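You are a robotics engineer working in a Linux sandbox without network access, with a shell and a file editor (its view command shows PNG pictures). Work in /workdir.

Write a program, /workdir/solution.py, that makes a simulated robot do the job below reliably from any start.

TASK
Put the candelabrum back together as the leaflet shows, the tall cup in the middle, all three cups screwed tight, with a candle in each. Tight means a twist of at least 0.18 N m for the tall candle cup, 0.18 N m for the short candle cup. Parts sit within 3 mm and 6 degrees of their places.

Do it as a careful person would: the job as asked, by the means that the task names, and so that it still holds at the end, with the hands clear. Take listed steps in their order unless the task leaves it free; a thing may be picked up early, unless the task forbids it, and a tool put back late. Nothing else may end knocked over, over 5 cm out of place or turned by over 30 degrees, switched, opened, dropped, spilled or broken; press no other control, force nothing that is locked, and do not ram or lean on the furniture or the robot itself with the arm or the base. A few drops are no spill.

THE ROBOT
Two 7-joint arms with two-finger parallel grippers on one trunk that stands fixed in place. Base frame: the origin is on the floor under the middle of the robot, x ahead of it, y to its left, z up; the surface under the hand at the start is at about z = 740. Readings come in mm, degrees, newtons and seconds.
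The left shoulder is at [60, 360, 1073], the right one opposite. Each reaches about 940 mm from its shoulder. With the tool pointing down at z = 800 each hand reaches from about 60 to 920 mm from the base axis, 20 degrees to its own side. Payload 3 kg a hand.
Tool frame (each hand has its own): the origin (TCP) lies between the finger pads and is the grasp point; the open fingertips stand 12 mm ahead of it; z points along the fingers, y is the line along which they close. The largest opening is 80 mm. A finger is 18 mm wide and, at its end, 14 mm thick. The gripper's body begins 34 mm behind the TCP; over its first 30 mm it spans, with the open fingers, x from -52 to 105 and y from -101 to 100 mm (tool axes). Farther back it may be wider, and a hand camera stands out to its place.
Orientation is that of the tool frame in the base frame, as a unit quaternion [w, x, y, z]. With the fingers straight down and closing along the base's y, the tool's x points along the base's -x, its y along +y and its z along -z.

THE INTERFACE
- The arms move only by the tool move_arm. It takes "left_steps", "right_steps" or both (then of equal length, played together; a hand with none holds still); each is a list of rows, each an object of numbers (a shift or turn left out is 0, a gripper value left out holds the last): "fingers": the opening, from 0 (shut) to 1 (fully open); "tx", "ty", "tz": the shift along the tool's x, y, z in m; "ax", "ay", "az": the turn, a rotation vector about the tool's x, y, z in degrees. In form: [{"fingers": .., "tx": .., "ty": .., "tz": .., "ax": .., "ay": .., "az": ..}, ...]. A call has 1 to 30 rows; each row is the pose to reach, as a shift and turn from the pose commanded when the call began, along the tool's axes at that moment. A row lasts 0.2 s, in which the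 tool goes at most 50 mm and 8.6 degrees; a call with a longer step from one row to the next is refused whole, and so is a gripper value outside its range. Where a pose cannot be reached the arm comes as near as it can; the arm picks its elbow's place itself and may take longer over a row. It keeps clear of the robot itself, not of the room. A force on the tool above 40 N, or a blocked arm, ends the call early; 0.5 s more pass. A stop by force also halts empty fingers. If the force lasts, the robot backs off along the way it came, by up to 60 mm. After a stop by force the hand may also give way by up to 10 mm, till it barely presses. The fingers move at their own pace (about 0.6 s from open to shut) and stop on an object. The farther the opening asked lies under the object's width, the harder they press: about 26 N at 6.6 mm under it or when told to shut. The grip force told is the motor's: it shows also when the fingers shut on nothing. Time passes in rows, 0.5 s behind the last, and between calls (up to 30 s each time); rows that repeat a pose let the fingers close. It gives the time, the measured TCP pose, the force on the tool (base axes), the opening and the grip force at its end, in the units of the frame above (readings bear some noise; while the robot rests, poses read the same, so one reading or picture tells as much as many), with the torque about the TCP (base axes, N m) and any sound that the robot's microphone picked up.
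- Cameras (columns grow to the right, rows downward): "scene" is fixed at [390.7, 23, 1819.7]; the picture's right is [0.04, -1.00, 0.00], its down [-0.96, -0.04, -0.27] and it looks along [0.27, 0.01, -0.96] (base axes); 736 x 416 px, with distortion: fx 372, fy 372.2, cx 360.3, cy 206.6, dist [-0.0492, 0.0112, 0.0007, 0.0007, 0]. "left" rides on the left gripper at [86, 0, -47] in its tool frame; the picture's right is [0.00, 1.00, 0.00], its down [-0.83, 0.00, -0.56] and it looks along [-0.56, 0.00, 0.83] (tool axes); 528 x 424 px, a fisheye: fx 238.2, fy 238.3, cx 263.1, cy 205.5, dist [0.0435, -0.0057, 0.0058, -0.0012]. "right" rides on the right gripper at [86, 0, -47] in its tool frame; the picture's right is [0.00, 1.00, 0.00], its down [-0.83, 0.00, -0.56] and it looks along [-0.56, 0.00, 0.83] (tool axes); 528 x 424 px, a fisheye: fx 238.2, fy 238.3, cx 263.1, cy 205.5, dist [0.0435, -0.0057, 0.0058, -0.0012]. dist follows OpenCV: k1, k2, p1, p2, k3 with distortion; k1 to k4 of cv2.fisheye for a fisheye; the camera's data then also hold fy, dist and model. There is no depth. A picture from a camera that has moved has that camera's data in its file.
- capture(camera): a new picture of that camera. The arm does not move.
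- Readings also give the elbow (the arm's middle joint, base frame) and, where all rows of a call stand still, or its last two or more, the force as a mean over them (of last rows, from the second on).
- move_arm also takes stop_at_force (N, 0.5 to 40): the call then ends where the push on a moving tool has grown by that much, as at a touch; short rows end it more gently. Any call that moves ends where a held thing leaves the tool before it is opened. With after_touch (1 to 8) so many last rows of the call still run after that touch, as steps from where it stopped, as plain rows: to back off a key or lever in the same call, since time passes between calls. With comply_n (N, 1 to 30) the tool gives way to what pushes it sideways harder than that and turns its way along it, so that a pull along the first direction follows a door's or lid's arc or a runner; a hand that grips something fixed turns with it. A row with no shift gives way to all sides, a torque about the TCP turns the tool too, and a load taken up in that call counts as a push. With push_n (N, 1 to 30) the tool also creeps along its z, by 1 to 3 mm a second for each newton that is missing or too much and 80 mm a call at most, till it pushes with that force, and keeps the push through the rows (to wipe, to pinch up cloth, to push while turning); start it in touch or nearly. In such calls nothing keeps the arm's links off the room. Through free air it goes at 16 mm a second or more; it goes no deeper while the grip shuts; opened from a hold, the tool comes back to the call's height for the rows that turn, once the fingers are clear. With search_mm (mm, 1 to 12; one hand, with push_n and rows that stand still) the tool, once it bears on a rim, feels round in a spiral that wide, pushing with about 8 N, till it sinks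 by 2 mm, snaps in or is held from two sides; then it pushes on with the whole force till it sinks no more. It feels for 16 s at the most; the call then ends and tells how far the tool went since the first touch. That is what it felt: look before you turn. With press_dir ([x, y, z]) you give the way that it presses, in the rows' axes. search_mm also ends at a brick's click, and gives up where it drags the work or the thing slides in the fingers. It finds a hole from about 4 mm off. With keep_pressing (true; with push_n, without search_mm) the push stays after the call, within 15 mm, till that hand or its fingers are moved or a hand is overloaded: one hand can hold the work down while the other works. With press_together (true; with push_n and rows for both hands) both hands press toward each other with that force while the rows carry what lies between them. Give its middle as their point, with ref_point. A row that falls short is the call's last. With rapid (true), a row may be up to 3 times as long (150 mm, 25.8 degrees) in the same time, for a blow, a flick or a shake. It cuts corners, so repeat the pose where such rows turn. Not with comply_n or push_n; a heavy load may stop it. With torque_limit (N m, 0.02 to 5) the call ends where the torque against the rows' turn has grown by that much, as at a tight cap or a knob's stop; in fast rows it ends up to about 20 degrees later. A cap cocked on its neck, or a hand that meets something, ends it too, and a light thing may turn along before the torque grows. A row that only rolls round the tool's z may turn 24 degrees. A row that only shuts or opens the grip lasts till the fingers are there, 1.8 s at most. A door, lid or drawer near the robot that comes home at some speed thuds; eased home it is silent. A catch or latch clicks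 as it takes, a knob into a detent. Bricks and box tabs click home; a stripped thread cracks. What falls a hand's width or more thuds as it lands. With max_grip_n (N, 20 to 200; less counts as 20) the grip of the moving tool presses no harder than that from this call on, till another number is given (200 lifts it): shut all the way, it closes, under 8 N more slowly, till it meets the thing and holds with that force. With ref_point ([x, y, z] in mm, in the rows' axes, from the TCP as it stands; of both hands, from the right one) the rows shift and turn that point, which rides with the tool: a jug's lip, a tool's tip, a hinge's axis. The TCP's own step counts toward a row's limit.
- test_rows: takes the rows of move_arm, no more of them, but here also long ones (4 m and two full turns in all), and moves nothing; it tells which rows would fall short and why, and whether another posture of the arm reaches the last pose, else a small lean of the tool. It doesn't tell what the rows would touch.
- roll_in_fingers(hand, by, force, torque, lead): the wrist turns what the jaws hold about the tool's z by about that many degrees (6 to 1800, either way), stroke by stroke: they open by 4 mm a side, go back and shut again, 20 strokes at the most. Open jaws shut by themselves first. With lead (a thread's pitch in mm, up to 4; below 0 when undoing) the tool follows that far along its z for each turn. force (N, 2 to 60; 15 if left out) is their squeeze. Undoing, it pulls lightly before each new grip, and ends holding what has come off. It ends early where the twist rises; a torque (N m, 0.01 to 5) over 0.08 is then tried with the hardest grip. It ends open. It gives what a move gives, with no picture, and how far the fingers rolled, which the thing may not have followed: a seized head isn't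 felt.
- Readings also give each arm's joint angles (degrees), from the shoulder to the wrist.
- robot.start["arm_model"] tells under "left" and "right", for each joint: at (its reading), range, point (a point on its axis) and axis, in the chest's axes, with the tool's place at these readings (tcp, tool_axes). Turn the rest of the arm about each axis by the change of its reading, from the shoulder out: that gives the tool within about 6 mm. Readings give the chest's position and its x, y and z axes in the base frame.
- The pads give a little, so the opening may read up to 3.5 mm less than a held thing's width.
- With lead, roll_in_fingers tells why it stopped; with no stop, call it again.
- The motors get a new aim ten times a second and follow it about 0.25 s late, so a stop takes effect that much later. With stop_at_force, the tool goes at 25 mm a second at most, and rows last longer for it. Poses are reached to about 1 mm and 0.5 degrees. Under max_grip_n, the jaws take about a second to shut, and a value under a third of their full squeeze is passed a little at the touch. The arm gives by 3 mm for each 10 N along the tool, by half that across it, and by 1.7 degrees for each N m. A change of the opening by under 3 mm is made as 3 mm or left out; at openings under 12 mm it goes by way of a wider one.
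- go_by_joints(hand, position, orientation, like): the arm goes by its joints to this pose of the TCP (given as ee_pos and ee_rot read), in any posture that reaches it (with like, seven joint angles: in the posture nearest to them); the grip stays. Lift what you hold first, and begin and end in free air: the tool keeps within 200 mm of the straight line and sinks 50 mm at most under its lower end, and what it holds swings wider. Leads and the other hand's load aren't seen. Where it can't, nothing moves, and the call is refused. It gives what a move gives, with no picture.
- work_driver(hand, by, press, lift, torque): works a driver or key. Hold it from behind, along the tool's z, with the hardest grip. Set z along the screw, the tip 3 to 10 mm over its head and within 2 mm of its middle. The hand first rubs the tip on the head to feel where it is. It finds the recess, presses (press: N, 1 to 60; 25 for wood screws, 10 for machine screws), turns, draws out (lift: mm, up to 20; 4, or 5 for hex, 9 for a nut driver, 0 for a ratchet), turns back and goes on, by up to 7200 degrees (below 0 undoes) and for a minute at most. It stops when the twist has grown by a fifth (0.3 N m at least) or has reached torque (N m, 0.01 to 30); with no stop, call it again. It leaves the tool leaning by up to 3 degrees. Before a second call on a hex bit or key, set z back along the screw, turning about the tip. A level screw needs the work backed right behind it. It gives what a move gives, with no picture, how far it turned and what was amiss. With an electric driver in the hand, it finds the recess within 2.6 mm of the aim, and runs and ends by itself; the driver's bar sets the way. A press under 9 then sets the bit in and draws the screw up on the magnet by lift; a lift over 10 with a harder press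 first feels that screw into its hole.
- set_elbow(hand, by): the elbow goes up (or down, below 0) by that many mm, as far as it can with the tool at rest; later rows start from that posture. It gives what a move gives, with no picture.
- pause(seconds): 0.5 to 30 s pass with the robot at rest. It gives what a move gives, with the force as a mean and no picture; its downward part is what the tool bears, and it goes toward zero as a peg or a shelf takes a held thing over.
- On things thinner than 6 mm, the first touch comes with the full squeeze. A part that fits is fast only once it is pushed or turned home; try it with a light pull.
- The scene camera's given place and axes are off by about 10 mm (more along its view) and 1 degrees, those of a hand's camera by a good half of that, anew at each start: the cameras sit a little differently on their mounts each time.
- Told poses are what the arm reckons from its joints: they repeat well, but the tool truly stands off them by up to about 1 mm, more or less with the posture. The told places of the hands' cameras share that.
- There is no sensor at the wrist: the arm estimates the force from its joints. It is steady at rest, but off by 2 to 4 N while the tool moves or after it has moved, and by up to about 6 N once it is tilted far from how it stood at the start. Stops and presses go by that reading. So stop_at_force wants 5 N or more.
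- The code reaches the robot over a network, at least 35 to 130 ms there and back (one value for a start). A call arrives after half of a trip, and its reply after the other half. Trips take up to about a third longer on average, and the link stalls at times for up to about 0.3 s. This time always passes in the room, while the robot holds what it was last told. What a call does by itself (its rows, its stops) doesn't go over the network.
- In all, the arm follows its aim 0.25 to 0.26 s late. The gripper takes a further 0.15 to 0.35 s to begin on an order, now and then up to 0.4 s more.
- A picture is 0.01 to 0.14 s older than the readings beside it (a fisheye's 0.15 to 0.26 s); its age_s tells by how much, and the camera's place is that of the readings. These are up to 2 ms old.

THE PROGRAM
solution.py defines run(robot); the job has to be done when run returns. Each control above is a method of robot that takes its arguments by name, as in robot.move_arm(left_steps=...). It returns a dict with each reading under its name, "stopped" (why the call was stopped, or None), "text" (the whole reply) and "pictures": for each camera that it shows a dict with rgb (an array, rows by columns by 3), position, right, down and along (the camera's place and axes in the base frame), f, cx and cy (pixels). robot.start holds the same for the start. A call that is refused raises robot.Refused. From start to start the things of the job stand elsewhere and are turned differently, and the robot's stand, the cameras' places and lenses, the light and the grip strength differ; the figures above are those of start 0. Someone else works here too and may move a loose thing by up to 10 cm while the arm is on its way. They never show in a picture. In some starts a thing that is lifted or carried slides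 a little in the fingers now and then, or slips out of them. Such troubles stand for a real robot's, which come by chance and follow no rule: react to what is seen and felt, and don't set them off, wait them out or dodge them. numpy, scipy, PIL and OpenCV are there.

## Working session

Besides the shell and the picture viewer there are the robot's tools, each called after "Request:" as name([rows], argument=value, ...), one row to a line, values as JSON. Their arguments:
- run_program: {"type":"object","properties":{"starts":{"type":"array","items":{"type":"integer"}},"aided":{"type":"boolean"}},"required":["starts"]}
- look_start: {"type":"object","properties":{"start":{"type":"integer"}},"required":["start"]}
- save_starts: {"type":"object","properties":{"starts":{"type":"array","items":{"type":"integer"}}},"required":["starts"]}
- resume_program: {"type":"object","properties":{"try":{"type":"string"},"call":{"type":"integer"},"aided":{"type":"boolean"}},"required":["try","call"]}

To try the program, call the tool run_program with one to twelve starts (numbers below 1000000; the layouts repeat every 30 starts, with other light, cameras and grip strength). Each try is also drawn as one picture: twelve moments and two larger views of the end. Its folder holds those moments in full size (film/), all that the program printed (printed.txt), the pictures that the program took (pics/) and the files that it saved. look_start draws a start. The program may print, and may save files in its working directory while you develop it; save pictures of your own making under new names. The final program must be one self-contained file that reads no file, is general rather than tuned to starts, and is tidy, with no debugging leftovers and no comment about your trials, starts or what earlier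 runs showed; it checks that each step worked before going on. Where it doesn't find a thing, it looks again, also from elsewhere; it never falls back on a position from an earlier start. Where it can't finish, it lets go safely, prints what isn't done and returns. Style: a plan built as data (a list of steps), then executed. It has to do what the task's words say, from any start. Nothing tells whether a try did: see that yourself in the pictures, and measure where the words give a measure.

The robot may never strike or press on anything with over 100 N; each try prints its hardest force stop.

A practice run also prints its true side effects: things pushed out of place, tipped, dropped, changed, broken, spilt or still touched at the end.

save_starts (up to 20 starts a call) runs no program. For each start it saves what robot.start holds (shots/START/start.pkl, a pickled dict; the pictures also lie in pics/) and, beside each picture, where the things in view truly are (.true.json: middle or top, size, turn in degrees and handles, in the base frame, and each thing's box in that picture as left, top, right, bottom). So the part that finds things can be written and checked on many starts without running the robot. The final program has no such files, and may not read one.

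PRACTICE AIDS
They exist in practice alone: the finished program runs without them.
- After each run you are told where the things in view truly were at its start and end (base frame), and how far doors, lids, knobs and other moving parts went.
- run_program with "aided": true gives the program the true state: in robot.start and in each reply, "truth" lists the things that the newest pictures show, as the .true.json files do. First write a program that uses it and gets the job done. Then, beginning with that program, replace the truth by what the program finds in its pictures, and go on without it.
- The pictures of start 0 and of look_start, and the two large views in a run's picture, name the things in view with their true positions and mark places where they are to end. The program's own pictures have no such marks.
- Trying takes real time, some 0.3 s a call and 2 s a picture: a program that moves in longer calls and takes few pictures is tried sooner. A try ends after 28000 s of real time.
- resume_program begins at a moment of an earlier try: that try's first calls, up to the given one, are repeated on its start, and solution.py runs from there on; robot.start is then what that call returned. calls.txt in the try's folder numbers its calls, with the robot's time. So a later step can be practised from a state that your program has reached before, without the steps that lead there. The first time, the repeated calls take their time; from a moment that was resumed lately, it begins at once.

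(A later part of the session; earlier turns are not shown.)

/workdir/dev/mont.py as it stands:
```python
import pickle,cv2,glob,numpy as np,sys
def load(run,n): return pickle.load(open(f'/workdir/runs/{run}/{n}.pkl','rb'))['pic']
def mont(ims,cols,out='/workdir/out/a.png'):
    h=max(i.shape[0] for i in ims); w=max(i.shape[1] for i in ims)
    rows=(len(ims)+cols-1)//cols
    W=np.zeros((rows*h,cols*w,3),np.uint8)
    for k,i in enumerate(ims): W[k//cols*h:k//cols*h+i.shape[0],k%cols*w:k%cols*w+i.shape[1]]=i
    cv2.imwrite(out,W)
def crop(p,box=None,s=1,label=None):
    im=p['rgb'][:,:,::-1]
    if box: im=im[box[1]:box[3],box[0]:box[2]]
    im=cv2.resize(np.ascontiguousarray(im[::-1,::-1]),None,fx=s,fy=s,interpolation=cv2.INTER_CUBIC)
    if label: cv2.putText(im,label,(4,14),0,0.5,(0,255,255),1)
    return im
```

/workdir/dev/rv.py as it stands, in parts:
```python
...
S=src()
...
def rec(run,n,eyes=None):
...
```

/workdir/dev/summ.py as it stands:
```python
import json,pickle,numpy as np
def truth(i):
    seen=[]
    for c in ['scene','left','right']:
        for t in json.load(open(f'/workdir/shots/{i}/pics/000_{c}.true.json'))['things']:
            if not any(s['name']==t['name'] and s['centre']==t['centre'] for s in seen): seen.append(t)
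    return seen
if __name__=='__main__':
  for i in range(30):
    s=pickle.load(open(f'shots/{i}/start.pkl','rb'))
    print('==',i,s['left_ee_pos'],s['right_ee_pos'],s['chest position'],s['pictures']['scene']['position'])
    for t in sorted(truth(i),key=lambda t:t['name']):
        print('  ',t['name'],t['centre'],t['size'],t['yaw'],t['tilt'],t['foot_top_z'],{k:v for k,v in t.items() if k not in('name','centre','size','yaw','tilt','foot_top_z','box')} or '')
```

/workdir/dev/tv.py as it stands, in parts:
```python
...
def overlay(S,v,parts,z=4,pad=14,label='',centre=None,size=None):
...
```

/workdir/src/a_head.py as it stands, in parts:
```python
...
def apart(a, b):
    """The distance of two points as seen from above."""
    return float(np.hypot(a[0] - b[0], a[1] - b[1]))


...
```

```bash
cd /workdir; cat src/i_worker.py
```

```text
# ---------------------------------------------------------------- handling the parts

PITCHES = (0, 12, -12, 24, -24, -35, -47)       # of grasps on parts that stand
TIPPING_PITCHES = (24, -48, 20, 29, -44, -53)   # and on parts that lie
HOVER = 40.0                    # how far over a post a part waits while the camera takes aim
WORKING_REACH = 765.0           # the farthest from a shoulder that the rod can be worked on
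TIGHT = 0.18                    # N m
LEAD = 1.25                     # of the threads


class Worker(Lookout):
    """Picks the parts up, puts them down or onto the candelabrum, and screws the cups tight."""

    def __init__(self, robot):
        super().__init__(robot)
        self.wanted = None          # the part for which others are being moved aside
        self.rolled = {}            # how far each cup has been turned

    def main_hand(self):
        return min(self.hands, key=lambda hand: apart(hand.arm.shoulder, self.base.pos))

    def grasps(self, part, obstacles=None):
        """(hand, pose) for the grasps from which the part can be stood up, the best first."""
        obstacles = [other for other in (self.standing() if obstacles is None else obstacles) if other is not part]
        tight = []
        for pitch in PITCHES if part.rot[2, 2] > 0.9 else TIPPING_PITCHES:
            poses = np.array([pose for pose in grasp_poses(part, pitch)
                              if abs(upright_pitch(hold_of(part, pose))) < 72])
            for hand in (self.main_hand(), self.other(self.main_hand())):
                pose, gap = self.easiest(hand, poses, hover_over(part), part.kind.width + SPARE,
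                                         obstacles, target=part)
                if gap > 5:
                    yield hand, pose
                elif gap:
                    tight.append((hand, pose))
        yield from tight

    def pick(self, hand, part, grasp):
        """Takes hold of the part; the camera checks its place twice on the way down."""
        kind, opening = part.kind, part.kind.width + SPARE
        hover = raised(grasp, hover_over(part))
        high = hand.arm.within_reach(raised(hover, max(0.0, TABLE + 215 - hover[2])))
        stops = [high, hover] if self.clearance(hand, high[None], opening, self.standing())[0] > 5 else [hover]
        for pose in stops:
            self.travel(hand, pose, opening)
            view = self.look(hand)
            note_sighting(view, part, self.hiding(view, part))
        calibrate(hand.eye)
        seen, support = self.refit(part, [view])
        if support < (0.2 if part is self.base else 0.4):
            part.state = "lost"
            raise Upset(f"the {kind.name} doesn't look as expected")
        self.put(part, seen)
        if part is self.base:
            self.aim(view, MIDDLE)
        grasp = min(grasp_poses(part, grasp[4]), key=lambda pose: abs(pose[3] - grasp[3]))
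        hand.go(raised(grasp, hover_over(part) - 15), pace=20.0)
        if hand.lower(grasp, 10, pace=12.0) > 3:
            raise Upset(f"the fingers met something beside the {kind.name}")
        hold = hold_of(part, hand.pose)
        hand.grip(0)
        if abs(hand.opening - kind.width) > 3:
            hand.grip(max(opening, hand.opening + SPARE))
            part.state = "lost"
            raise Upset(f"the fingers didn't shut on the {kind.name}")
        hand.held, hand.hold, part.state = part, hold, "held"

    def free_spots(self, hand, part):
        """Places on the bare table, clear of the other parts and the candelabrum, the handiest first."""
        spots = np.mgrid[380:840:20, -280:500:20, TABLE:TABLE + 1].reshape(3, -1).T
        size = np.linalg.norm(part.kind.points[:, :2], axis=1).max()
        gaps = np.minimum(distance_to([c for other in self.standing(part) for c in columns(other)], spots),
                          self.room.lookup(self.room.edge, spots)) - size
        to_rod, to_giver, to_taker = (np.linalg.norm((spots - point)[:, :2], axis=1) for point in (
            self.base.pos, hand.arm.shoulder, self.main_hand().arm.shoulder))
        cost = (np.abs(to_giver - 480).clip(120) + np.abs(to_taker - 520).clip(150) + 0.2 * to_rod
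                - 2 * gaps.clip(0, 70))
        cost[(gaps < 18) | (to_rod < 170 + size)] = np.inf
        if self.wanted not in (None, part):
            cost[np.linalg.norm((spots - self.wanted.middle)[:, :2], axis=1) < 170 + size] = np.inf
        for _ in range(30):
            if np.isfinite(cost.min()):
                spot = spots[cost.argmin()]
                cost[np.linalg.norm(spots - spot, axis=1) < 45] = np.inf
                yield spot

    def resting_pose(self, hand, part, hold):
        """A pose that stands the part where the main hand can take it from straight above, now or later."""
        others, opening = self.standing(part), part.kind.width + SPARE
        later = others + [self.seated(FINISHED, MIDDLE, 0.0)]
        for spot in self.free_spots(hand, part):
            pose, gap = self.easiest(hand, np.array([held_at(hold, spot, yaw) for yaw in YAWS]), 30.0,
                                     opening, others, hold=hold)
            if gap > 3:
                there = resting(part.kind, spot, yaw_of(tool_axes(pose) @ hold.rot[:, 0]))
                if self.easiest(self.main_hand(), grasp_poses(there, 0), hover_over(there), opening, later)[1] > 6:
                    return pose
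        return None

    def put_down(self, hand):
        """Stands the held part on a free spot."""
        pose = self.resting_pose(hand, hand.held, hand.hold)
        if pose is None:
            raise Upset(f"there is no free spot for the {hand.held.kind.name}")
        spot = pose[:3] + tool_axes(pose) @ hand.hold.pos
        self.travel(hand, raised(pose, 30))
        self.check_hold(hand, self.look(hand))
        pose = held_at(hand.hold, spot, pose[3])
        hand.go(raised(pose, 9), pace=15.0)
        for _ in range(3):
            if hand.lower(raised(pose, -2.5), 5, pace=3.0) < 5.5:
                break
        part = hand.release()
        self.put(part, resting(part.kind, part.middle, yaw_of(part.rot[:, 0])))
        hand.go(raised(hand.pose, hover_over(part)), pace=20.0)

    def carry_base(self, hand, goal):
        """Carries the held base to the goal, no higher than the parts on the way ask for."""
        way = [resting(BASE, spot) for spot in np.linspace(self.base.pos, goal, 10)]
        lift = 11 + max([TABLE] + [part.span[1] + 6 for part in self.which("loose")
                                   if any(gap_between(part, passing) < 5 for passing in way)]) - TABLE
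        start = hand.pose
        end = start + np.r_[(goal - self.base.pos)[:2], 0, 0, 0]
        hand.go(raised(start, lift), raised(end, lift), raised(end, 11), pace=10.0)
        hand.go(end, pace=2.5)
        self.put(self.base, resting(BASE, hand.release().pos))
        hand.go(raised(hand.pose, HOVER), pace=20.0)

    def approach(self, hand, hold, step, obstacles=None):
        """The pose that holds the part right on top of its post, if the hand has room to put it on."""
        if abs(upright_pitch(hold)) > 30:
            return None
        obstacles = [part for part in obstacles or self.standing()
                     if part.kind is ARM or apart(part.pos, self.post(step.post)) > 5]
        depth = min(step.entry - step.seat - 4, 22.0)
        foot = self.post(step.post) + (step.entry - depth) * UP
        yaws = self.swing + np.arange(-360, 361, 15)
        if step.kind is ARM:
            yaws = self.swing + HALF_TURNS - yaw_of(tool_axes(held_at(hold, foot, 0.0)) @ hold.rot[:, 0])
        pose, _ = self.easiest(hand, np.array([held_at(hold, foot, yaw) for yaw in yaws]), depth + HOVER,
                               step.kind.width + SPARE, obstacles)
        return None if pose is None else raised(pose, depth)

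    def mount(self, hand, step, entry):
        """Takes aim, threads the held part onto its post and lets go of it; returns the part."""
        part, hover = hand.held, raised(entry, HOVER)
        asides = [24 * heading(entry[3] + by) for by in (90, -90)] if step.kind is ARM else [14 * heading(entry[3])]
        poses = np.array([hover + np.r_[aside, 0, 0] for aside in asides])
        gaps = self.clearance(hand, poses, hand.opening, self.standing(), hand.hold)
        self.travel(hand, poses[gaps.argmax()] if gaps.max() > 2 else hover)
        view = self.look(hand)
        self.check_hold(hand, view)
        entry = held_at(hand.hold, self.aim(view, step.post), entry[3])
        hand.go(raised(entry, 25), raised(entry, 6), pace=20.0)
        try:
            self.thread(hand, step, entry)
            hand.release()
        except Dropped:
            hand.grip(step.kind.width + SPARE)
        self.seats[part], self.rolled[part] = (step.post, step.seat), 0.0
        self.arrange()
        hand.move(raised(entry, HOVER), pace=25.0)
        return part

    def thread(self, hand, step, entry):
        """Lowers the part to its seat, or till the rod nears the palm; feels for the hole where it catches."""
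        depths = np.arange(step.entry - step.seat + 1.0, 0.0, -1.0)
        gaps = self.clearance(hand, np.array([raised(entry, -depth) for depth in depths]), 80.0, [self.rod])
        goal = raised(entry, -depths[(gaps > -2).argmax()])
        for _ in range(4):
            if hand.lower(goal, 6) < 3.5:
                return
            before = hand.pos[2]
            hand.rows([{}] * 3, push_n=6, search_mm=3, press_dir=(-UP @ hand.rot).tolist())
            if hand.pos[2] < goal[2] + 3.5:
                return
            if hand.pos[2] > before - 1.5:
                break
            goal[:2] = hand.pos[:2]
        raise Upset(f"the {step.kind.name} doesn't go onto its post")

    def over(self, spot, parts, yaws=YAWS, **others):
        """A hand and a pose with the fingers straight down at this spot; the nearer hand comes first."""
        for hand in sorted(self.hands, key=lambda each: apart(each.pos, spot)):
            pose, _ = self.easiest(hand, np.array([(*spot, yaw, 0.0) for yaw in yaws]), HOVER,
                                   TALL_CUP.width + SPARE, parts, **others)
            if pose is not None:
                return hand, pose
        raise Stuck("no hand has room over the candelabrum")

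    def tighten(self, step):
        """Takes the cup on this post from straight above and screws it down till it's tight; returns it."""
        cup, opening = self.topmost(step.post), step.kind.width + SPARE
        rim = self.post(step.post) + (step.seat + cup.kind.height) * UP
        hand, deep = self.over(rim - 9 * UP, self.standing(cup), sweep=(-23, -46))
        self.travel(hand, raised(deep, 10 + HOVER), opening)
        deep[:2] = self.aim(self.look(hand), step.post)[:2]
        hand.go(raised(deep, 30), pace=20.0)
        for _ in range(6):
            # The strokes swing the palm all round, so the fingers take only the rim for them.
            high = raised(deep, 6.5 + cup.pos[2] - TABLE - step.seat)
            if hand.lower(high, 10, pace=12.0) > 3:
                raise Upset(f"the fingers met something beside the {step.kind.name}")
            seated = self.run_down(hand, cup, step)
            deep[:2] = high[:2] = hand.pos[:2]
            hand.go(high, opening=opening)
            if seated:
                hand.go(deep, pace=8.0)
                twist = self.twist(hand, opening)
                hand.go(deep)
                if twist > TIGHT:
                    hand.move(raised(deep, 10 + HOVER), pace=25.0)
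                    return cup
        raise Upset(f"the {step.kind.name} doesn't come tight")

    def run_down(self, hand, cup, step):
        """Spins the cup for two turns at most; tells whether it should be down on its seat."""
        stop = hand.call("roll_in_fingers", hand=hand.name, by=720, force=25, torque=0.25, lead=LEAD)
        if stop and "twist" not in stop:
            raise Upset(f"the {step.kind.name} can't be turned: {stop}")
        self.rolled[cup] += hand.reading["fingers rolled"]
        to_go = max(0.0, 4.0 - LEAD * self.rolled[cup] / 360)
        self.seats[cup] = step.post, step.seat + to_go
        self.arrange()
        return bool(stop) or not to_go

    def twist(self, hand, opening):
        """Turns the cup on in small steps with the hardest grip; tells the twist that it takes then."""
        idle = np.mean([hand.roll(1.0) for _ in range(6)])
        hand.grip(0)
        felt = [hand.roll(4.0) - idle for _ in range(5)]
        while len(felt) < 10 and np.mean(felt[-4:]) < TIGHT + 0.06:
            felt.append(hand.roll(4.0) - idle)
        hand.grip(opening)
        return np.mean(felt[-4:])

    def confirm(self, step):
        """Looks whether the step's part sits at its place; if it doesn't seem to, also from elsewhere."""
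        part, yaws = step.part, YAWS
        spot = self.post(step.post) + (50 + max(step.entry, step.seat + step.kind.height)) * UP
        hand = min(self.hands, key=lambda each: apart(each.pos, spot))
        for again in (False, True):
            if again or np.linalg.norm(hand.pos - spot) > 45:
                hand, pose = self.over(spot + 30 * again * UP, self.standing(), yaws)
                self.travel(hand, pose)
            if self.is_seated(part, self.look(hand)):
                return
            yaws = YAWS[np.abs(wrap(YAWS - hand.pose[3])) > 40]
        del self.seats[part]
        part.state, step.part = "lost", None
        raise Upset(f"the {step.kind.name} isn't at its place")
```

```bash
cd /workdir; cat src/j_plan.py; cat dev/fake.py
```

```text
# ---------------------------------------------------------------- the plan

@dataclass(eq=False)
class Step:
    action: str                 # put or tighten
    kind: Kind
    post: int
    seat: float                 # the height of the part's foot over the table afterwards
    entry: float = 179.0        # the height of what it goes onto or into
    part: Part = None           # the one that it has been done with

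    def __str__(self):
        return f"{self.action} the {self.kind.name} ({'middle' if self.post == MIDDLE else 'side'})"


PLAN = [
    Step("put", BELL, MIDDLE, 35.0),
    Step("put", STEM, MIDDLE, 55.0),
    Step("put", BALL, MIDDLE, 95.0),
    Step("put", COLLAR, MIDDLE, 123.0),
    Step("put", ARM, MIDDLE, 133.0),
    Step("put", SPOOL, MIDDLE, 145.0),
    Step("put", PAN, MIDDLE, 163.0),
    Step("put", TALL_CUP, MIDDLE, 171.0),
    Step("tighten", TALL_CUP, MIDDLE, 166.5),
    Step("put", PAN, ONE_SIDE, 145.0, 160.0),
    Step("put", PAN, OTHER_SIDE, 145.0, 160.0),
    Step("put", SHORT_CUP, OTHER_SIDE, 152.5, 160.0),
    Step("tighten", SHORT_CUP, OTHER_SIDE, 148.5),
    Step("put", SHORT_CUP, ONE_SIDE, 152.5, 160.0),
    Step("tighten", SHORT_CUP, ONE_SIDE, 148.5),
    Step("put", CANDLE, ONE_SIDE, 167.5, 184.5),
    Step("put", CANDLE, OTHER_SIDE, 167.5, 184.5),
    Step("put", CANDLE, MIDDLE, 194.5, 211.5),
]
TRIES = 14                      # for each step; handing a part on or moving one aside counts, too


class Job(Worker):
    """Works the plan off."""

    def __init__(self, robot):
        super().__init__(robot)
        self.to_do = [replace(step) for step in PLAN]

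    def work(self):
        self.persist(self.survey)
        while self.to_do:
            self.persist(lambda: self.advance(self.to_do[0]))
            self.to_do.pop(0)

    def persist(self, task):
        """Repeats the task till it's through; it returns False while it isn't."""
        stuck = 0
        for _ in range(TRIES):
            try:
                if task() is not False:
                    return
            except Upset as upset:
                stuck += isinstance(upset, Stuck)
                if stuck > 1:
                    raise Failed(upset) from upset
                print(f"Trying again: {upset}.")
                self.back_off()
                for part in self.which("loose") if isinstance(upset, Stuck) else ():
                    part.state = "lost"
        raise Failed("it went wrong too often")

    def busy_hand(self):
        return max(self.hands, key=lambda hand: (bool(hand.held), apart(hand.pos, PARKED[hand.name])))

    def back_off(self):
        hand = self.busy_hand()
        if hand.pos[2] < TABLE + 260:
            with suppress(Upset):
                hand.go(hand.arm.within_reach(raised(hand.pose, 55)), pace=20.0)

    def advance(self, step):
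        """Does the step, or the next thing that it needs; tells whether it's done."""
        self.find_lost(self.busy_hand())
        step.part = step.part or (self.tighten(step) if step.action == "tighten" else self.bring(step))
        if step.part:
            self.confirm(step)
        return step.part is not None

    def bring(self, step):
        """Puts a part onto its post and returns it; or else moves something so that it can, and returns None."""
        hand = self.busy_hand()
        if not hand.held:
            if self.cross_arm().state != "fitted" and self.make_room(step):
                return None
            hand = self.fetch(step)
        entry = self.approach(hand, hand.hold, step) if hand.held.kind is step.kind else None
        return self.put_down(hand) if entry is None else self.mount(hand, step, entry)

    def fetch(self, step):
        """Picks up a part for the step: if it can, so that it can go straight to its post."""
        parts = sorted((part for part in self.which("loose") if part.kind is step.kind),
                       key=lambda part: apart(part.pos, self.base.pos))
        self.wanted = None
        for part in parts:
            for hand, grasp in self.grasps(part):
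                if self.approach(hand, hold_of(part, grasp), step) is not None and self.gets_to(hand, part, grasp):
                    self.pick(hand, part, grasp)
                    return hand
        return self.pick_to_move(min(parts, key=lambda part: not any(self.grasps(part))))

    def gets_to(self, hand, part, grasp):
        return self.find_route(hand, raised(grasp, hover_over(part)), part.kind.width + SPARE) is not None

    def pick_to_move(self, part, waiting=()):
        """Picks up the part to put it elsewhere, or else a neighbour that keeps the fingers from it."""
        for hand, grasp in self.grasps(part):
            if self.gets_to(hand, part, grasp) and self.resting_pose(hand, part, hold_of(part, grasp)) is not None:
                self.pick(hand, part, grasp)
                return hand
        neighbours = sorted((other for other in self.which("loose") if other not in (self.base, part, *waiting)),
                            key=lambda other: gap_between(other, part))
        for count, neighbour in enumerate(neighbours[:8] if len(waiting) < 2 else (), 1):
            if any(self.grasps(part, [other for other in self.standing() if other not in neighbours[:count]])):
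                self.wanted = part
                return self.pick_to_move(neighbour, (*waiting, part))
        raise Stuck(f"no hand can get at the {part.kind.name}")

    def make_room(self, step):
        """Moves the base if it stands badly, or a part that the cross arm would shut in; tells if it did."""
        self.wanted = None
        if not self.suits(self.base.pos):
            self.move_base()
            return True
        shut_in = self.choose_swing() if step.kind is ARM else None
        if shut_in:
            self.put_down(self.pick_to_move(shut_in[0]))
        return bool(shut_in)

    def swings(self):
        """Tries directions for the cross arm; for each that suits all steps, yields the finished stack."""
        hand = self.main_hand()
        across = yaw_of(self.base.pos - hand.arm.shoulder) + 90 * hand.arm.inward
        for by in (0, 15, -15, 30, -30, 45, -45, 60, -60, 75, -75, 90):
            self.swing, built = across + by, self.which("fitted")
            for step in (step for step in self.to_do if step.action == "put"):
                model = resting(step.kind, (0, 0))
                holds = [hold_of(model, grasp_pose(model, 0, pitch))
                         for pitch in ((0, 12) if step.kind is CANDLE else (0,))]
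                if all(self.approach(hand, hold, step, built) is None for hold in holds):
                    break
                built.append(self.seated(step.kind, step.post, step.seat))
            else:
                yield built

    def choose_swing(self):
        """Sets the direction of the cross arm that shuts in the fewest parts, and returns these."""
        near = [part for part in self.which("loose")
                if part.kind not in (BASE, ARM) and apart(part.pos, self.base.pos) < 330]
        options = []
        for built in self.swings():
            options.append(([part for part in near if not any(self.grasps(part, [self.base, *built[:-1]]))], self.swing))
            if not options[-1][0]:
                break
        shut_in, self.swing = min(options, key=lambda option: len(option[0]))
        return shut_in

    def suits(self, spot):
        """Whether all can be put together with the base at this spot."""
        home = self.base.pos
        self.base.pos = spot
        self.arrange()
        site = [self.base, *self.which("fitted")]
        suits = (apart(spot, self.main_hand().arm.shoulder) < WORKING_REACH
                 and all(any(self.grasps(part, site)) for part in self.which("loose") if part is not self.base
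                         and apart(part.pos, spot) < 330 and gap_between(part, self.base) > 0)
                 and any(self.swings()))
        self.base.pos = home
        self.arrange()
        return suits

    def move_base(self):
        """Carries the base to the nearest spot that suits, or first takes a part away from there."""
        others = [part for part in self.which("loose") if part is not self.base]
        spots = self.base.pos + np.mgrid[-240:241:15, -240:241:15, 0:1].reshape(3, -1).T
        spots = spots[(self.room.lookup(self.room.edge, spots) > 85)
                      & (np.linalg.norm((spots - self.main_hand().arm.shoulder)[:, :2], axis=1) < WORKING_REACH - 8)]
        in_the_way = np.array([distance_to(columns(part), spots) < 88 for part in others])
        cost = np.linalg.norm(spots - self.base.pos, axis=1) + 90 * in_the_way.sum(0)
        for _ in range(30):
            best = cost.argmin()
            if self.suits(spots[best] + 0.0):
                break
            cost[np.linalg.norm(spots - spots[best], axis=1) < 25] = np.inf
        else:
            raise Stuck("there is no place to work on the base")
        if in_the_way[:, best].any():
            self.wanted = resting(BASE, spots[best])
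            self.put_down(self.pick_to_move(others[in_the_way[:, best].argmax()]))
            return
        for hand, grasp in self.grasps(self.base):
            ends = np.array([raised(grasp + np.r_[by[:2], 0, 0, 0], lift) for lift in (0, 85)
                             for by in (np.zeros(3), spots[best] - self.base.pos)])
            if self.clearance(hand, ends, BASE.width + SPARE, others).min() > 1:
                self.pick(hand, self.base, grasp)
                self.carry_base(hand, spots[best])
                return
        raise Stuck("the base is out of reach")

    def stand_back(self):
        """Puts down what a hand still holds, and takes both hands away."""
        for hand in sorted(self.hands, key=lambda each: each is not self.busy_hand()):
            for _ in range(3):
                try:
                    if hand.held:
                        self.put_down(hand)
                    self.travel(hand, PARKED[hand.name])
                    break
                except Upset:
                    self.back_off()


def run(robot):
    job = Job(robot)
    try:
        job.work()
        print("The candelabrum is put together.")
    except Failed as failure:
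        print(f"Gave up: {failure}. Not done: " + "; ".join(map(str, job.to_do)) + ".")
    job.stand_back()
# kinematic dry run of the planner
import sys; sys.path.insert(0,'/workdir/dev')
from tv import *
import os
S=src()
np.set_printoptions(precision=1,suppress=True)
def quat(R): return np.roll(Rotation.from_matrix(R).as_quat(),1).tolist()
class Fake:
    class Refused(Exception): pass
    def __init__(s,st):
        s.start=pickle.load(open(f'/workdir/shots/{st}/start.pkl','rb')); s.t=0; s.n=0; s.resets=0; s.worst=(99,); s.J=None
        s.arm={h:S.Arm(h,s.start) for h in S.HANDS}; s.q={h:np.array(s.start[h+'_joint angles']) for h in S.HANDS}
        s.p={h:np.array(s.start[h+'_ee_pos']) for h in S.HANDS}; s.R={h:qmat(s.start[h+'_ee_rot']) for h in S.HANDS}; s.w={h:80. for h in S.HANDS}
    def reply(s,stop=None):
        s.n+=1; r={'stopped':stop,'t':s.t}
        for h in S.HANDS: r[h+'_ft_torque']=[0,0,0.3*(s.w[h]<35)]
        for h in S.HANDS: r.update({h+'_ee_pos':s.p[h].tolist(),h+'_ee_rot':quat(s.R[h]),h+'_joint angles':s.q[h].tolist(),h+'_gripper_width':s.w[h]})
        return r
    def move_arm(s,left_steps=None,right_steps=None,**kw):
        h='left' if left_steps else 'right'; rows=left_steps or right_steps; assert len(rows)<=30
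        p0,R0=s.p[h],s.R[h]; s.t+=0.5; A=s.arm[h]; hand=getattr(s.J,h)
        for r in rows:
            p=p0+R0@np.array([r.get(k,0) for k in('tx','ty','tz')])*1000; R=R0@S.turn([r.get(k,0) for k in('ax','ay','az')])
            d=np.linalg.norm(p-s.p[h]); assert d<=50 and np.linalg.norm(S.turn_of(R.T@s.R[h]))<8.6
            s.t+=max(0.2,d/25 if 'stop_at_force' in kw else 0); s.p[h],s.R[h]=p,R
            yaw=S.yaw_of(np.cross(R[:,1],S.UP)); pose=np.r_[p,yaw,np.degrees(np.arctan2(R[:,2]@S.heading(yaw),-R[2,2]))]
            s.q[h]=A.follow(A.follow(s.q[h],pose),pose)
            lim=np.array(s.start['arm_model'][h]['range']); m=min((s.q[h]-lim[:,0]).min(),(lim[:,1]-s.q[h]).min())
            if m<0: print('   JOINT LIMIT',h,s.q[h],pose)
            if s.J.room:
                B=A.link_balls(s.q[h][None])[0]; pts,ax,_,_=A.chain(s.q[h][None])
                g=(np.minimum(s.J.room.distance(B[:,:3]),S.distance_to([c for q in s.J.standing() for c in S.columns(q)],B[:,:3]))-B[:,3])
                if g.min()<s.worst[0]: s.worst=(round(g.min()),int(g.argmin()),pose.round().tolist())
            if 'fingers' in r:
                s.w[h]=r['fingers']*80
                if r['fingers']==0:
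                    s.t+=1; s.w[h]=min(s.J.which('loose','fitted'),key=lambda q:np.linalg.norm(q.at((0,0,q.kind.grip))-p)).kind.width
        return s.reply()
    def go_by_joints(s,hand,position,orientation,like): s.q[hand]=np.array(like); s.t+=1.5; s.resets+=1; return s.reply()
    def roll_in_fingers(s,**kw): s.t+=50; return {**s.reply(),'fingers rolled':720}
class Generic:
    wall=555.; edge=None
    def distance(s,p): return np.minimum(np.minimum(s.wall-p[...,1],0.9*(960-p[...,0]+0.42*(p[...,2]-740))),np.maximum(900-p[...,0],p[...,2]-775))
    def lookup(s,_,p): return np.minimum(np.minimum(s.wall-p[...,1],p[...,0]-335),np.minimum(p[...,1]+290,900-p[...,0]))
S.note_sighting=lambda *a:None; S.calibrate=lambda *a:None
class Dry(S.Job):
    def survey(s):
        for h in (s.right,s.left):
            for pose in S.outlooks(h): s.travel(h,pose)
        T=s.T
        for p in s.parts[:-1]:
            t=next(t for t in T if t.kind is p.kind); T.remove(t); s.put(p,t)
        f=f'/workdir/out/room{s.st}.pkl'
        if os.path.exists(f): s.room=S.Room.__new__(S.Room); s.room.__dict__.update(pickle.load(open(f,'rb')))
        else: s.room=Generic(); s.room.wall=max(555,max(p.pos[1]+60 for p in s.parts))
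    def look(s,h): s.pics+=1
    def hiding(s,*a): pass
    def find_lost(s,h):
        for p in s.which('lost'): p.state='loose'
    def refit(s,p,*a): return p,1
    def aim(s,v,side): t=s.topmost(side); return t.at((0,0,t.kind.height))
    def check_hold(s,*a): pass
    def is_seated(s,*a): return True
    def pick(s,h,p,g): s.log.append(f"{h.name[0].upper()}:{p.kind.name.split()[0][:4]}"+(f"/{g[4]:.0f}" if abs(g[4])>1 else '')); super().pick(h,p,g)
    def carry_base(s,h,g): s.log.append(f"->{(g-s.base.pos)[:2]}"); super().carry_base(h,g)
    def put_down(s,h): s.log.append('v'); super().put_down(h)
def dry(st,seed=None):
    r=Fake(st); J=r.J=Dry(r); J.T=true_parts(S,truth(st)); J.st=st; J.log=[]; J.pics=0; t0=time.time()
    if seed is not None:
        rng=np.random.default_rng(seed*100+st)
        for p in [J.T[0],*rng.choice(J.T[1:],3,replace=False)]:
            for _ in range(50):
                q=S.replace(p,pos=p.pos+rng.uniform(40,100)*S.heading(rng.uniform(0,360)))
                if all(S.gap_between(q,o)>10 for o in J.T if o is not p) and 370<q.pos[0]<860 and -250<q.pos[1]<480: p.pos=q.pos; break
    try: J.work(); res='ok'
    except S.Failed as e: res=f'FAILED {e} at {J.to_do[0]}'
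    J.stand_back()
    print(st,res,f't={r.t:.0f} calls={r.n} pics={J.pics} resets={r.resets} cpu={time.time()-t0:.0f} worst={r.worst} swing={J.swing:.0f}\n    ',' '.join(J.log),flush=True)
if __name__=='__main__':
    seed=int(os.environ['SEED']) if 'SEED' in os.environ else None
    for st in map(int,sys.argv[1:]): dry(st,seed)
```

```bash
cd /workdir; cat dev/rv.py dev/ed.py dev/c5.py dev/spy.py dev/run_spy.py dev/build.py dev/why.py; ls dev runs out | head -150
```

```text
# recorded runs: views with the program's state
import sys; sys.path.insert(0,'/workdir/dev')
from tr import *
np.set_printoptions(precision=2,suppress=True,linewidth=170)
S=src()
K={k.name:k for k in (*S.INVENTORY,S.ROD)}; K['dinner candle']=S.CANDLE
def numbers(run): return [int(f[-8:-4]) for f in sorted(glob.glob(f'/workdir/runs/{run}/v0*.pkl'))]
def rec(run,n,eyes=None):
    v=pickle.load(open(f'/workdir/runs/{run}/v{n:04d}.pkl','rb')); s=pickle.load(open(f'/workdir/runs/{run}/s{n:04d}.pkl','rb'))
    if eyes: eye=eyes[v['hand']]
    else: eye=S.Eye(); eye.fix=s['fix']; eye.tint=s['tint']
    R=qmat(v['rot']); P=np.array(v['pos']); load=None
    if s['hold']: load=S.Part(K[s['hold'][0]],P+R@s['hold'][1],R@s['hold'][2],'held')
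    V=S.View(eye,v['pic'],P,R,v['opening'],load); V.truth=v['truth']; V.state=s; V.n=n; V.hand=v['hand']
    V.parts=[S.Part(K[a],b,c,d) for a,b,c,d in s['parts']]
    return V
def img(V,parts=(),z=1.5,flip=True):
    im=cv2.resize(np.ascontiguousarray(V.rgb[...,::-1]).astype(np.uint8),None,fx=z,fy=z,interpolation=cv2.INTER_CUBIC)
    for p in parts:
        for q in V.project(S.outline(V,p)[0]): cv2.circle(im,tuple(((q+0.5)*z*16-8).astype(int).tolist()),10,(0,255,0),-1,cv2.LINE_AA,4)
    im=np.ascontiguousarray(im[::-1,::-1]); cv2.putText(im,str(V.n),(4,14),0,0.5,(0,255,255),1); return im
def sub(p,*pairs):
    p='/workdir/src/'+p if '/' not in p else p
    s=open(p).read()
    for a,b in pairs:
        assert s.count(a)==1,(p,a,s.count(a)); s=s.replace(a,b)
    open(p,'w').write(s)
def between(p,a,b,new):
    p='/workdir/src/'+p if '/' not in p else p
    s=open(p).read(); assert s.count(a)==1,(p,a,s.count(a)); i=s.index(a); j=s.index(b,i+1) if b else len(s)
    open(p,'w').write(s[:i]+new+s[j:])
# replays look/aim/is_seated on recorded views, with the true swing disturbed
import sys; sys.path.insert(0,'/workdir/dev')
from rv import *
import re
class R: pass
def job_at(run,V):
    r=R(); r.start=pickle.load(open(f'/workdir/runs/{run}/start.pkl','rb')); J=S.Job(r)
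    J.room=S.Room.__new__(S.Room); J.room.__dict__.update(pickle.load(open(f'/workdir/runs/{run}/room.pkl','rb')))
    J.swing=V.state['swing']
    for p,q in zip(J.parts,V.parts): p.pos,p.rot,p.state,p.moves=q.pos,q.rot,q.state,1
    for p in sorted(J.parts[:-1],key=lambda p:p.pos[2]):
        if p.state=='fitted': J.seats[p]=(int(round((p.pos-J.base.pos)@S.heading(J.swing)/85)),p.pos[2]-740)
    h=getattr(J,V.hand); h.eye=V.eye; h.look=lambda:V
    return J,h
if __name__=='__main__':
  for run in sys.argv[1:]:
    log=open(f'/workdir/runs/{run}/log.txt').read()
    for n in numbers(run)[12:]:
        V=rec(run,n); J,h=job_at(run,V); t={t['name']:t for t in V.truth}; out=''
        if J.which('lost'): continue
        if J.cross_arm().state=='fitted' and 'cross arm' in t:
            J.swing+=S.wrap(2*(t['cross arm']['yaw']-J.swing))/2; J.swing+=[0,4,-5,12,-25][n%5]; J.arrange()
            e0=S.wrap(2*(t['cross arm']['yaw']-J.swing))/2
        t0=time.time()
        try: J.look(h)
        except S.Upset as e: out+=f' [{e}]'
        if J.cross_arm().state=='fitted' and 'cross arm' in t: out+=f" swing err {e0:.0f}->{S.wrap(2*(t['cross arm']['yaw']-J.swing))/2:.1f} d={S.apart(J.base.pos,V.pose()[0]):.0f}"
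        m=re.search(rf'\[{n} t=\d+\]    aim view (-?\d)',log)
        if m:
            try: a=J.aim(V,int(m[1])); out+=f' aim{m[1]} {a}'
            except S.Upset as e: out+=f' AIM {e}'
        m=re.search(rf'\[{n} t=\d+\]    is_seated ([a-z ]+)@(\[.*\])',log)
        if m:
            p=min((p for p in J.which('fitted') if p.kind.name==m[1]),key=lambda p:np.linalg.norm(p.pos-eval(m[2])))
            lo=S.replace(p); res=[J.is_seated(p,V)]; p.pos=p.pos-9*S.UP; res.append(J.is_seated(p,V)); out+=f' seated {m[1]} {[bool(x) for x in res]}'
        if out: print(run[-2:],n,f'{time.time()-t0:.1f}s',out,flush=True)
import pickle, json, os, sys, time
class Spy:
    """dev only: logs every call and keeps the pictures"""
    def __init__(s,robot):
        s.r=robot; s.start=robot.start; s.Refused=robot.Refused; s.n=0; s.last=dict(robot.start); s.T=time.time()
        if 'arm_model' in robot.start: pickle.dump({k:v for k,v in robot.start.items() if k!='pictures'},open('start.pkl','wb'))
    def __getattr__(s,name):
        def f(**kw):
            r=getattr(s.r,name)(**kw); s.n+=1; s.last.update(r)
            rec={k:v for k,v in r.items() if k not in('pictures','text','arm_model','chest position','chest axes')}
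            rec['text']=[l for l in r['text'].split('\n') if not l.startswith(('left','right','chest','t:','stops so','truth'))][:4]
            rec.update(n=s.n,call=name,real=round(time.time()-s.T),kw={k:(v if not k.endswith('steps') else [len(v),v[-1]]) for k,v in kw.items()})
            with open('trace.jsonl','a') as o: o.write(json.dumps(rec,default=lambda x:np.asarray(x).tolist())+'\n')
            if name=='capture' and kw['camera']!='scene':
                h=kw['camera']
                pickle.dump({'pic':r['pictures'][h],'hand':h,'pos':s.last[h+'_ee_pos'],'rot':s.last[h+'_ee_rot'],'opening':s.last[h+'_gripper_width'],'truth':r.get('truth')},open(f'v{s.n:04d}.pkl','wb'))
            return r
        return f


def _log(*a):
    with open('log.txt','a') as o: print(f"[{_SPY.n} t={_SPY.last['t']:.0f}]",*a,file=o)
def _d(x):
    if isinstance(x,Part): return f"{x.kind.name}@{np.round(x.pos,1).tolist()}"
    if isinstance(x,Hand): return x.name
    if isinstance(x,np.ndarray): return str(np.round(x,1).tolist())
    if isinstance(x,View): return 'view'
    if isinstance(x,tuple): return '('+' '.join(map(_d,x))+')'
    if isinstance(x,float): return f'{x:.2f}'
    return str(x)[:60]
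def _wrap(cls,name,before=True):
    f=getattr(cls,name)
    def g(s,*a,**k):
        if before: _log(name,*map(_d,a))
        try: r=f(s,*a,**k)
        except Exception as e:
            _log('  !!',name,type(e).__name__,e); raise
        if not before: _log('  ',name,*map(_d,a),'->',_d(r))
        return r
    setattr(cls,name,g)
for _n in ('pick','put_down','carry_base','mount','tighten','move_base'): _wrap(Job,_n)
for _n in ('aim','is_seated','twist','run_down','follow_swing'): _wrap(Job,_n,False)
_wrap(Hand,'lower',False)
_put=Job.put
def _put2(s,part,seen):
    if part.state=='lost' or apart(part.middle,seen.middle)>1.5: _log('   put',part.state,_d(part),'->',_d(seen),np.round(seen.rot[:,2],2))
    _put(s,part,seen)
Job.put=_put2
_ch=Job.check_hold
def _ch2(s,hand,view):
    a=hand.hold; _ch(s,hand,view)
    if hand.hold is not a: _log('   hold changed',_d(a),_d(hand.hold),np.round(turn_of(hand.hold.rot@a.rot.T),1))
Job.check_hold=_ch2
_look=Hand.look
def _look2(s):
    v=_look(s); J=_JOB[0]
    pickle.dump({'fix':s.eye.fix,'tint':s.eye.tint,'parts':[(p.kind.name,p.pos,p.rot,p.state) for p in J.parts],'swing':J.swing,
                 'hold':s.held and (s.held.kind.name,s.hold.pos,s.hold.rot)},open(f's{_SPY.n:04d}.pkl','wb'))
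    return v
Hand.look=_look2
_JOB=[]
_init=Job.__init__
def _init2(s,r): _init(s,r); _JOB.append(s)
Job.__init__=_init2
_survey=Job.survey
def _survey2(s):
    _survey(s); pickle.dump(dict(s.room.__dict__),open('room.pkl','wb')); _log('surveyed',np.round(s.left.eye.fix,2),np.round(s.right.eye.fix,2))
Job.survey=_survey2
_run=run
def run(robot):
    global _SPY
    _SPY=Spy(robot)
    try: _run(_SPY)
    except Exception:
        import traceback; print(traceback.format_exc()[-1200:])
    print('calls',_SPY.n,'t',_SPY.last['t'],'real',round(time.time()-_SPY.T))
import glob,sys
files=sorted(glob.glob('/workdir/src/*.py'))+sys.argv[1:]
open('/workdir/solution.py','w').write(''.join(open(f).read() for f in files).rstrip('\n')+'\n')
import sys; sys.path.insert(0,'/workdir/dev')
from fake import *
def setup(st):
    r=Fake(st); J=r.J=Dry(r); J.T=true_parts(S,truth(st)); J.st=st; J.log=[]; J.pics=0; J.survey(); return J
def culprit(J,h,pose,opening,parts,target=None):
    q,ok=h.arm.solve(pose[None])
    if not ok[0]: return (-100,'reach '+str(q[0].round()))
    tips=S.finger_balls(opening); B=np.vstack([tips,S.PALM_BALLS]); M=pose[:3]+B[:,:3]@S.tool_axes(pose).T; L=h.arm.link_balls(q)[0]
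    M=np.vstack([M,L[:,:3]]); R=np.r_[B[:,3],L[:,3]]; names=['tip']*len(tips)+[f'palm{tuple(int(v) for v in b[:3])}' for b in S.PALM_BALLS]+[f'link{i}' for i in range(len(L))]
    out=[]
    for p in parts: d=S.distance_to(S.columns(p),M)-R; out.append((round(d.min()),p.kind.name,names[d.argmin()]))
    d=J.room.distance(M)-R; out.append((round(d.min()),'room',names[d.argmin()],M[d.argmin()].round().tolist()))
    d=(M[:,2]-740-R)[len(tips):]; out.append((round(d.min()),'table',names[len(tips)+d.argmin()]))
    if target:
        d=(S.distance_to(S.columns(target),M)-R)[len(tips):]+2
        if d.min()<0: out.append((round(d.min())-20,'target',names[len(tips)+d.argmin()]))
    return min(out)
def why(J,p,pitches=S.PITCHES,hands=None):
    print(J.st,p.kind.name,p.middle,'yaw',round(S.yaw_of(p.rot[:,0])),'base',J.base.pos)
    for h in hands or [J.left]:
      for pitch in pitches:
        res=[(min((culprit(J,h,S.raised(g,l),p.kind.width+16,J.standing(p),p) for l in (0,40)),key=lambda c:c[0]),g[3]) for g in S.grasp_poses(p,pitch)]
        b=max(res,key=lambda e:e[0][0]); print('   ',h.name,pitch,round(b[1]),b[0])
if __name__=='__main__':
    k=getattr(S,sys.argv[1])
    for st in map(int,sys.argv[2:]):
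        J=setup(st); why(J,next(p for p in J.parts if p.kind is k),*([S.TIPPING_PITCHES,J.hands] if k is S.TALL_CUP else []))
dev:
build.py
c1.py
c2.py
c3.py
c4.py
c5.py
c6.py
c7.py
cam0.py
ed.py
fake.py
lib0.py
mont.py
only_survey.py
prof.py
prof2.py
run_close.py
run_close2.py
run_elbow.py
run_spy.py
rv.py
spy.py
summ.py
sv.py
t1.py
t2.py
t3.py
t4.py
t5.py
t6.py
t7.py
t8.py
t9.py
tr.py
tv.py
why.py

out:
a.png
b.png
cal010.pkl
o1.txt
o2.txt
pres_013_start0.pkl
pres_013_start2.pkl
room0.pkl
room1.pkl
room10.pkl
room11.pkl
room12.pkl
room13.pkl
room14.pkl
room15.pkl
room16.pkl
room17.pkl
room18.pkl
room19.pkl
room2.pkl
room20.pkl
room21.pkl
room22.pkl
room23.pkl
room24.pkl
room25.pkl
room26.pkl
room28.pkl
room29.pkl
room3.pkl
room4.pkl
room5.pkl
room6.pkl
room7.pkl
room8.pkl
room9.pkl
scenes0.png
scenes1.png
scenes2.png
scenes3.png
scenes4.png
sight_013_start0.pkl
sight_013_start2.pkl
sight_013_start5.pkl
sight_013_start9.pkl

runs:
003_start0
004_start0
005_start0
006_start0
007_start0
008_start0
009_start1
009_start11
009_start12
009_start15
009_start16
009_start20
009_start25
009_start26
009_start29
009_start3
009_start7
009_start9
010_start0
010_start1
010_start9
011_start0
011_start1
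012_start0
013_start0
013_start2
013_start5
013_start9
014_start0
015_start0
016_start0
017_start0
017_start10
017_start13
017_start25
018_start14
018_start17
018_start18
018_start19
018_start21
018_start22
018_start23
018_start24
018_start28
018_start4
018_start6
018_start8
```

View /workdir/start0/pics/000_scene.png

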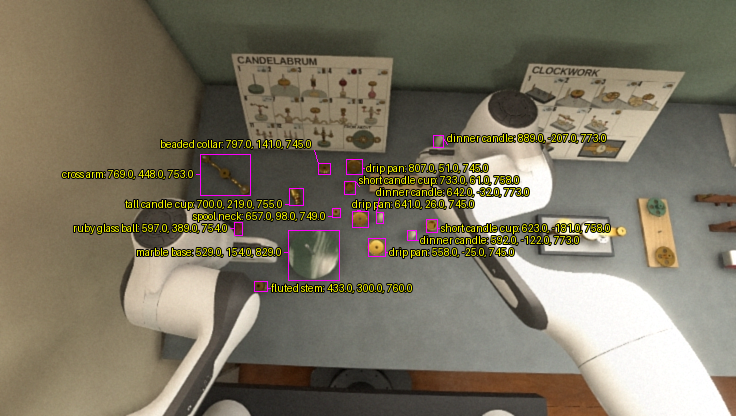

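```bash
cd /workdir; export OMP_NUM_THREADS=1; cat dev/tr.py dev/tv.py | head -80; (timeout 3000 python dev/fake.py $(seq 0 2 29) > out/o1.txt 2>&1 &) ; (timeout 3000 python dev/fake.py $(seq 1 2 29) > out/o2.txt 2>&1 &); sleep 2; grep -n "is_seated candle" runs/017_start*/log.txt
```

```text
import json,sys,pickle; sys.path.insert(0,'/workdir/dev')
from tv import *
def trace(run): return [json.loads(l) for l in open(f'/workdir/runs/{run}/trace.jsonl')]
import sys,pickle,json,glob,time; sys.path.insert(0,'/workdir/dev')
from mont import mont
from summ import truth
def src(*names):
    g={'__name__':'sol'}
    import types; m=types.ModuleType('sol'); sys.modules['sol']=m
    for f in sorted(glob.glob('/workdir/src/*.py')):
        if not names or f.split('/')[-1][0] in names: exec(compile(open(f).read(),f,'exec'),m.__dict__)
    return m
import numpy as np,cv2
from scipy.spatial.transform import Rotation
def qmat(q): return Rotation.from_quat([q[1],q[2],q[3],q[0]]).as_matrix()
def loadview(S,eye,run,n,h=None,opening=80):
    p=pickle.load(open(f'/workdir/runs/{run}/{n}.pkl','rb'))['pic']
    A=np.array([p[k] for k in('right','down','along')]).T
    M=np.array([[0,1,0],[-0.8263,0,-0.5632],[-0.5632,0,0.8263]]).T
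    R=A@M.T
    return S.View(eye,p,np.array(p['position'])-R@[86,0,-47],R,opening)
def survey(S,st):
    eyes={h:S.Eye() for h in('left','right')}
    V={'right':[loadview(S,eyes['right'],f'009_start{st}',f's{k}','right') for k in range(5)],'left':[loadview(S,eyes['left'],f'009_start{st}',f's{k}','left') for k in range(6,13)]}
    for h in V: eyes[h].tint=np.median([v.table_tint() for v in V[h]],0)
    return eyes,V
STARTS=[1,3,7,9,11,12,15,16,20,25,26,29]
def overlay(S,v,parts,z=4,pad=14,label='',centre=None,size=None):
    px=np.vstack([v.project(p.at(p.kind.points)) for p in parts]); c=(px.min(0)+px.max(0))/2
    size=size or (px.max(0)-px.min(0)).max()+2*pad
    z=z if z>0 else -z/size
    M=np.array([[-z,0,z*(c[0]+size/2)],[0,-z,z*(c[1]+size/2)]])
    im=cv2.warpAffine(np.ascontiguousarray(v.rgb[...,::-1]).astype(np.uint8),M,(int(size*z),int(size*z)),flags=cv2.INTER_CUBIC)
    for p in parts:
        P,N,off,cl=S.measure(v,p,2)
        for q,o,k in zip(v.project(P),off,cl):
            u=M@[q[0],q[1],1]; cv2.circle(im,(int(u[0]*16),int(u[1]*16)),16,(0,255,0) if k>0.5 and abs(o)<1 else (255,0,255),-1,cv2.LINE_AA,4)
    cv2.putText(im,label,(4,14),0,0.45,(0,255,255),1)
    return im
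def true_parts(S,T):
    K={k.name:k for k in S.INVENTORY}; K['dinner candle']=S.CANDLE
    out=[]
    for t in T:
        k=K.get(t['name'])
        if k: out.append(S.resting(k,t['centre'],t['yaw']+(180 if t['tilt']>45 else 0),85 if t['tilt']>45 else 0))
    return out
runs/017_start0/log.txt:185:[346 t=834]    is_seated candle@[490.9, 78.3, 907.5] view -> True
runs/017_start0/log.txt:194:[360 t=855]    is_seated candle@[564.2, 231.7, 907.5] view -> True
runs/017_start0/log.txt:202:[377 t=894]    is_seated candle@[528.2, 155.1, 934.5] view -> False
runs/017_start0/log.txt:204:[379 t=897]    is_seated candle@[528.2, 155.1, 934.5] view -> True
runs/017_start10/log.txt:181:[331 t=827]    is_seated candle@[605.8, -5.2, 907.5] view -> True
runs/017_start10/log.txt:192:[345 t=847]    is_seated candle@[598.6, 164.7, 907.5] view -> True
runs/017_start10/log.txt:211:[376 t=912]    is_seated candle@[602.6, 79.1, 934.5] view -> False
runs/017_start10/log.txt:213:[378 t=915]    is_seated candle@[602.6, 79.1, 934.5] view -> False
runs/017_start25/log.txt:180:[326 t=789]    is_seated candle@[742.1, 30.8, 907.5] view -> False
runs/017_start25/log.txt:182:[328 t=792]    is_seated candle@[742.1, 30.8, 907.5] view -> False
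runs/017_start25/log.txt:195:[344 t=811]    is_seated candle@[742.7, 30.6, 907.5] view -> True
runs/017_start25/log.txt:203:[358 t=834]    is_seated candle@[799.6, 190.8, 907.5] view -> False
runs/017_start25/log.txt:205:[360 t=836]    is_seated candle@[799.6, 190.8, 907.5] view -> False
```

```bash
cd /workdir; export OMP_NUM_THREADS=1; cat > /tmp/a.py <<'E'
import sys; sys.path.insert(0,'/workdir/dev')
from rv import *
ims=[]
for run,ns in (('017_start0',(346,360,377,379)),('017_start10',(331,345,376,378)),('017_start25',(326,328,358,360))):
    for n in ns:
        V=rec(run,n); c=min((p for p in V.parts if p.kind is S.CANDLE and p.state=='fitted'),key=lambda p:S.apart(p.pos,V.tool_pos))
        c.pos=c.pos-1.2*S.UP
        ims.append(overlay(S,V,[c],z=-300,pad=30,label=f'{run[-2:]} {n}'))
mont(ims,4) if False else cv2.imwrite('/workdir/out/a.png',np.vstack([np.hstack([cv2.resize(i,(300,300)) for i in ims[k:k+4]]) for k in (0,4,8)]))
E
python /tmp/a.py; cat dev/mont.py
```

```text
import pickle,cv2,glob,numpy as np,sys
def load(run,n): return pickle.load(open(f'/workdir/runs/{run}/{n}.pkl','rb'))['pic']
def mont(ims,cols,out='/workdir/out/a.png'):
    h=max(i.shape[0] for i in ims); w=max(i.shape[1] for i in ims)
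    rows=(len(ims)+cols-1)//cols
    W=np.zeros((rows*h,cols*w,3),np.uint8)
    for k,i in enumerate(ims): W[k//cols*h:k//cols*h+i.shape[0],k%cols*w:k%cols*w+i.shape[1]]=i
    cv2.imwrite(out,W)
def crop(p,box=None,s=1,label=None):
    im=p['rgb'][:,:,::-1]
    if box: im=im[box[1]:box[3],box[0]:box[2]]
    im=cv2.resize(np.ascontiguousarray(im[::-1,::-1]),None,fx=s,fy=s,interpolation=cv2.INTER_CUBIC)
    if label: cv2.putText(im,label,(4,14),0,0.5,(0,255,255),1)
    return im
```

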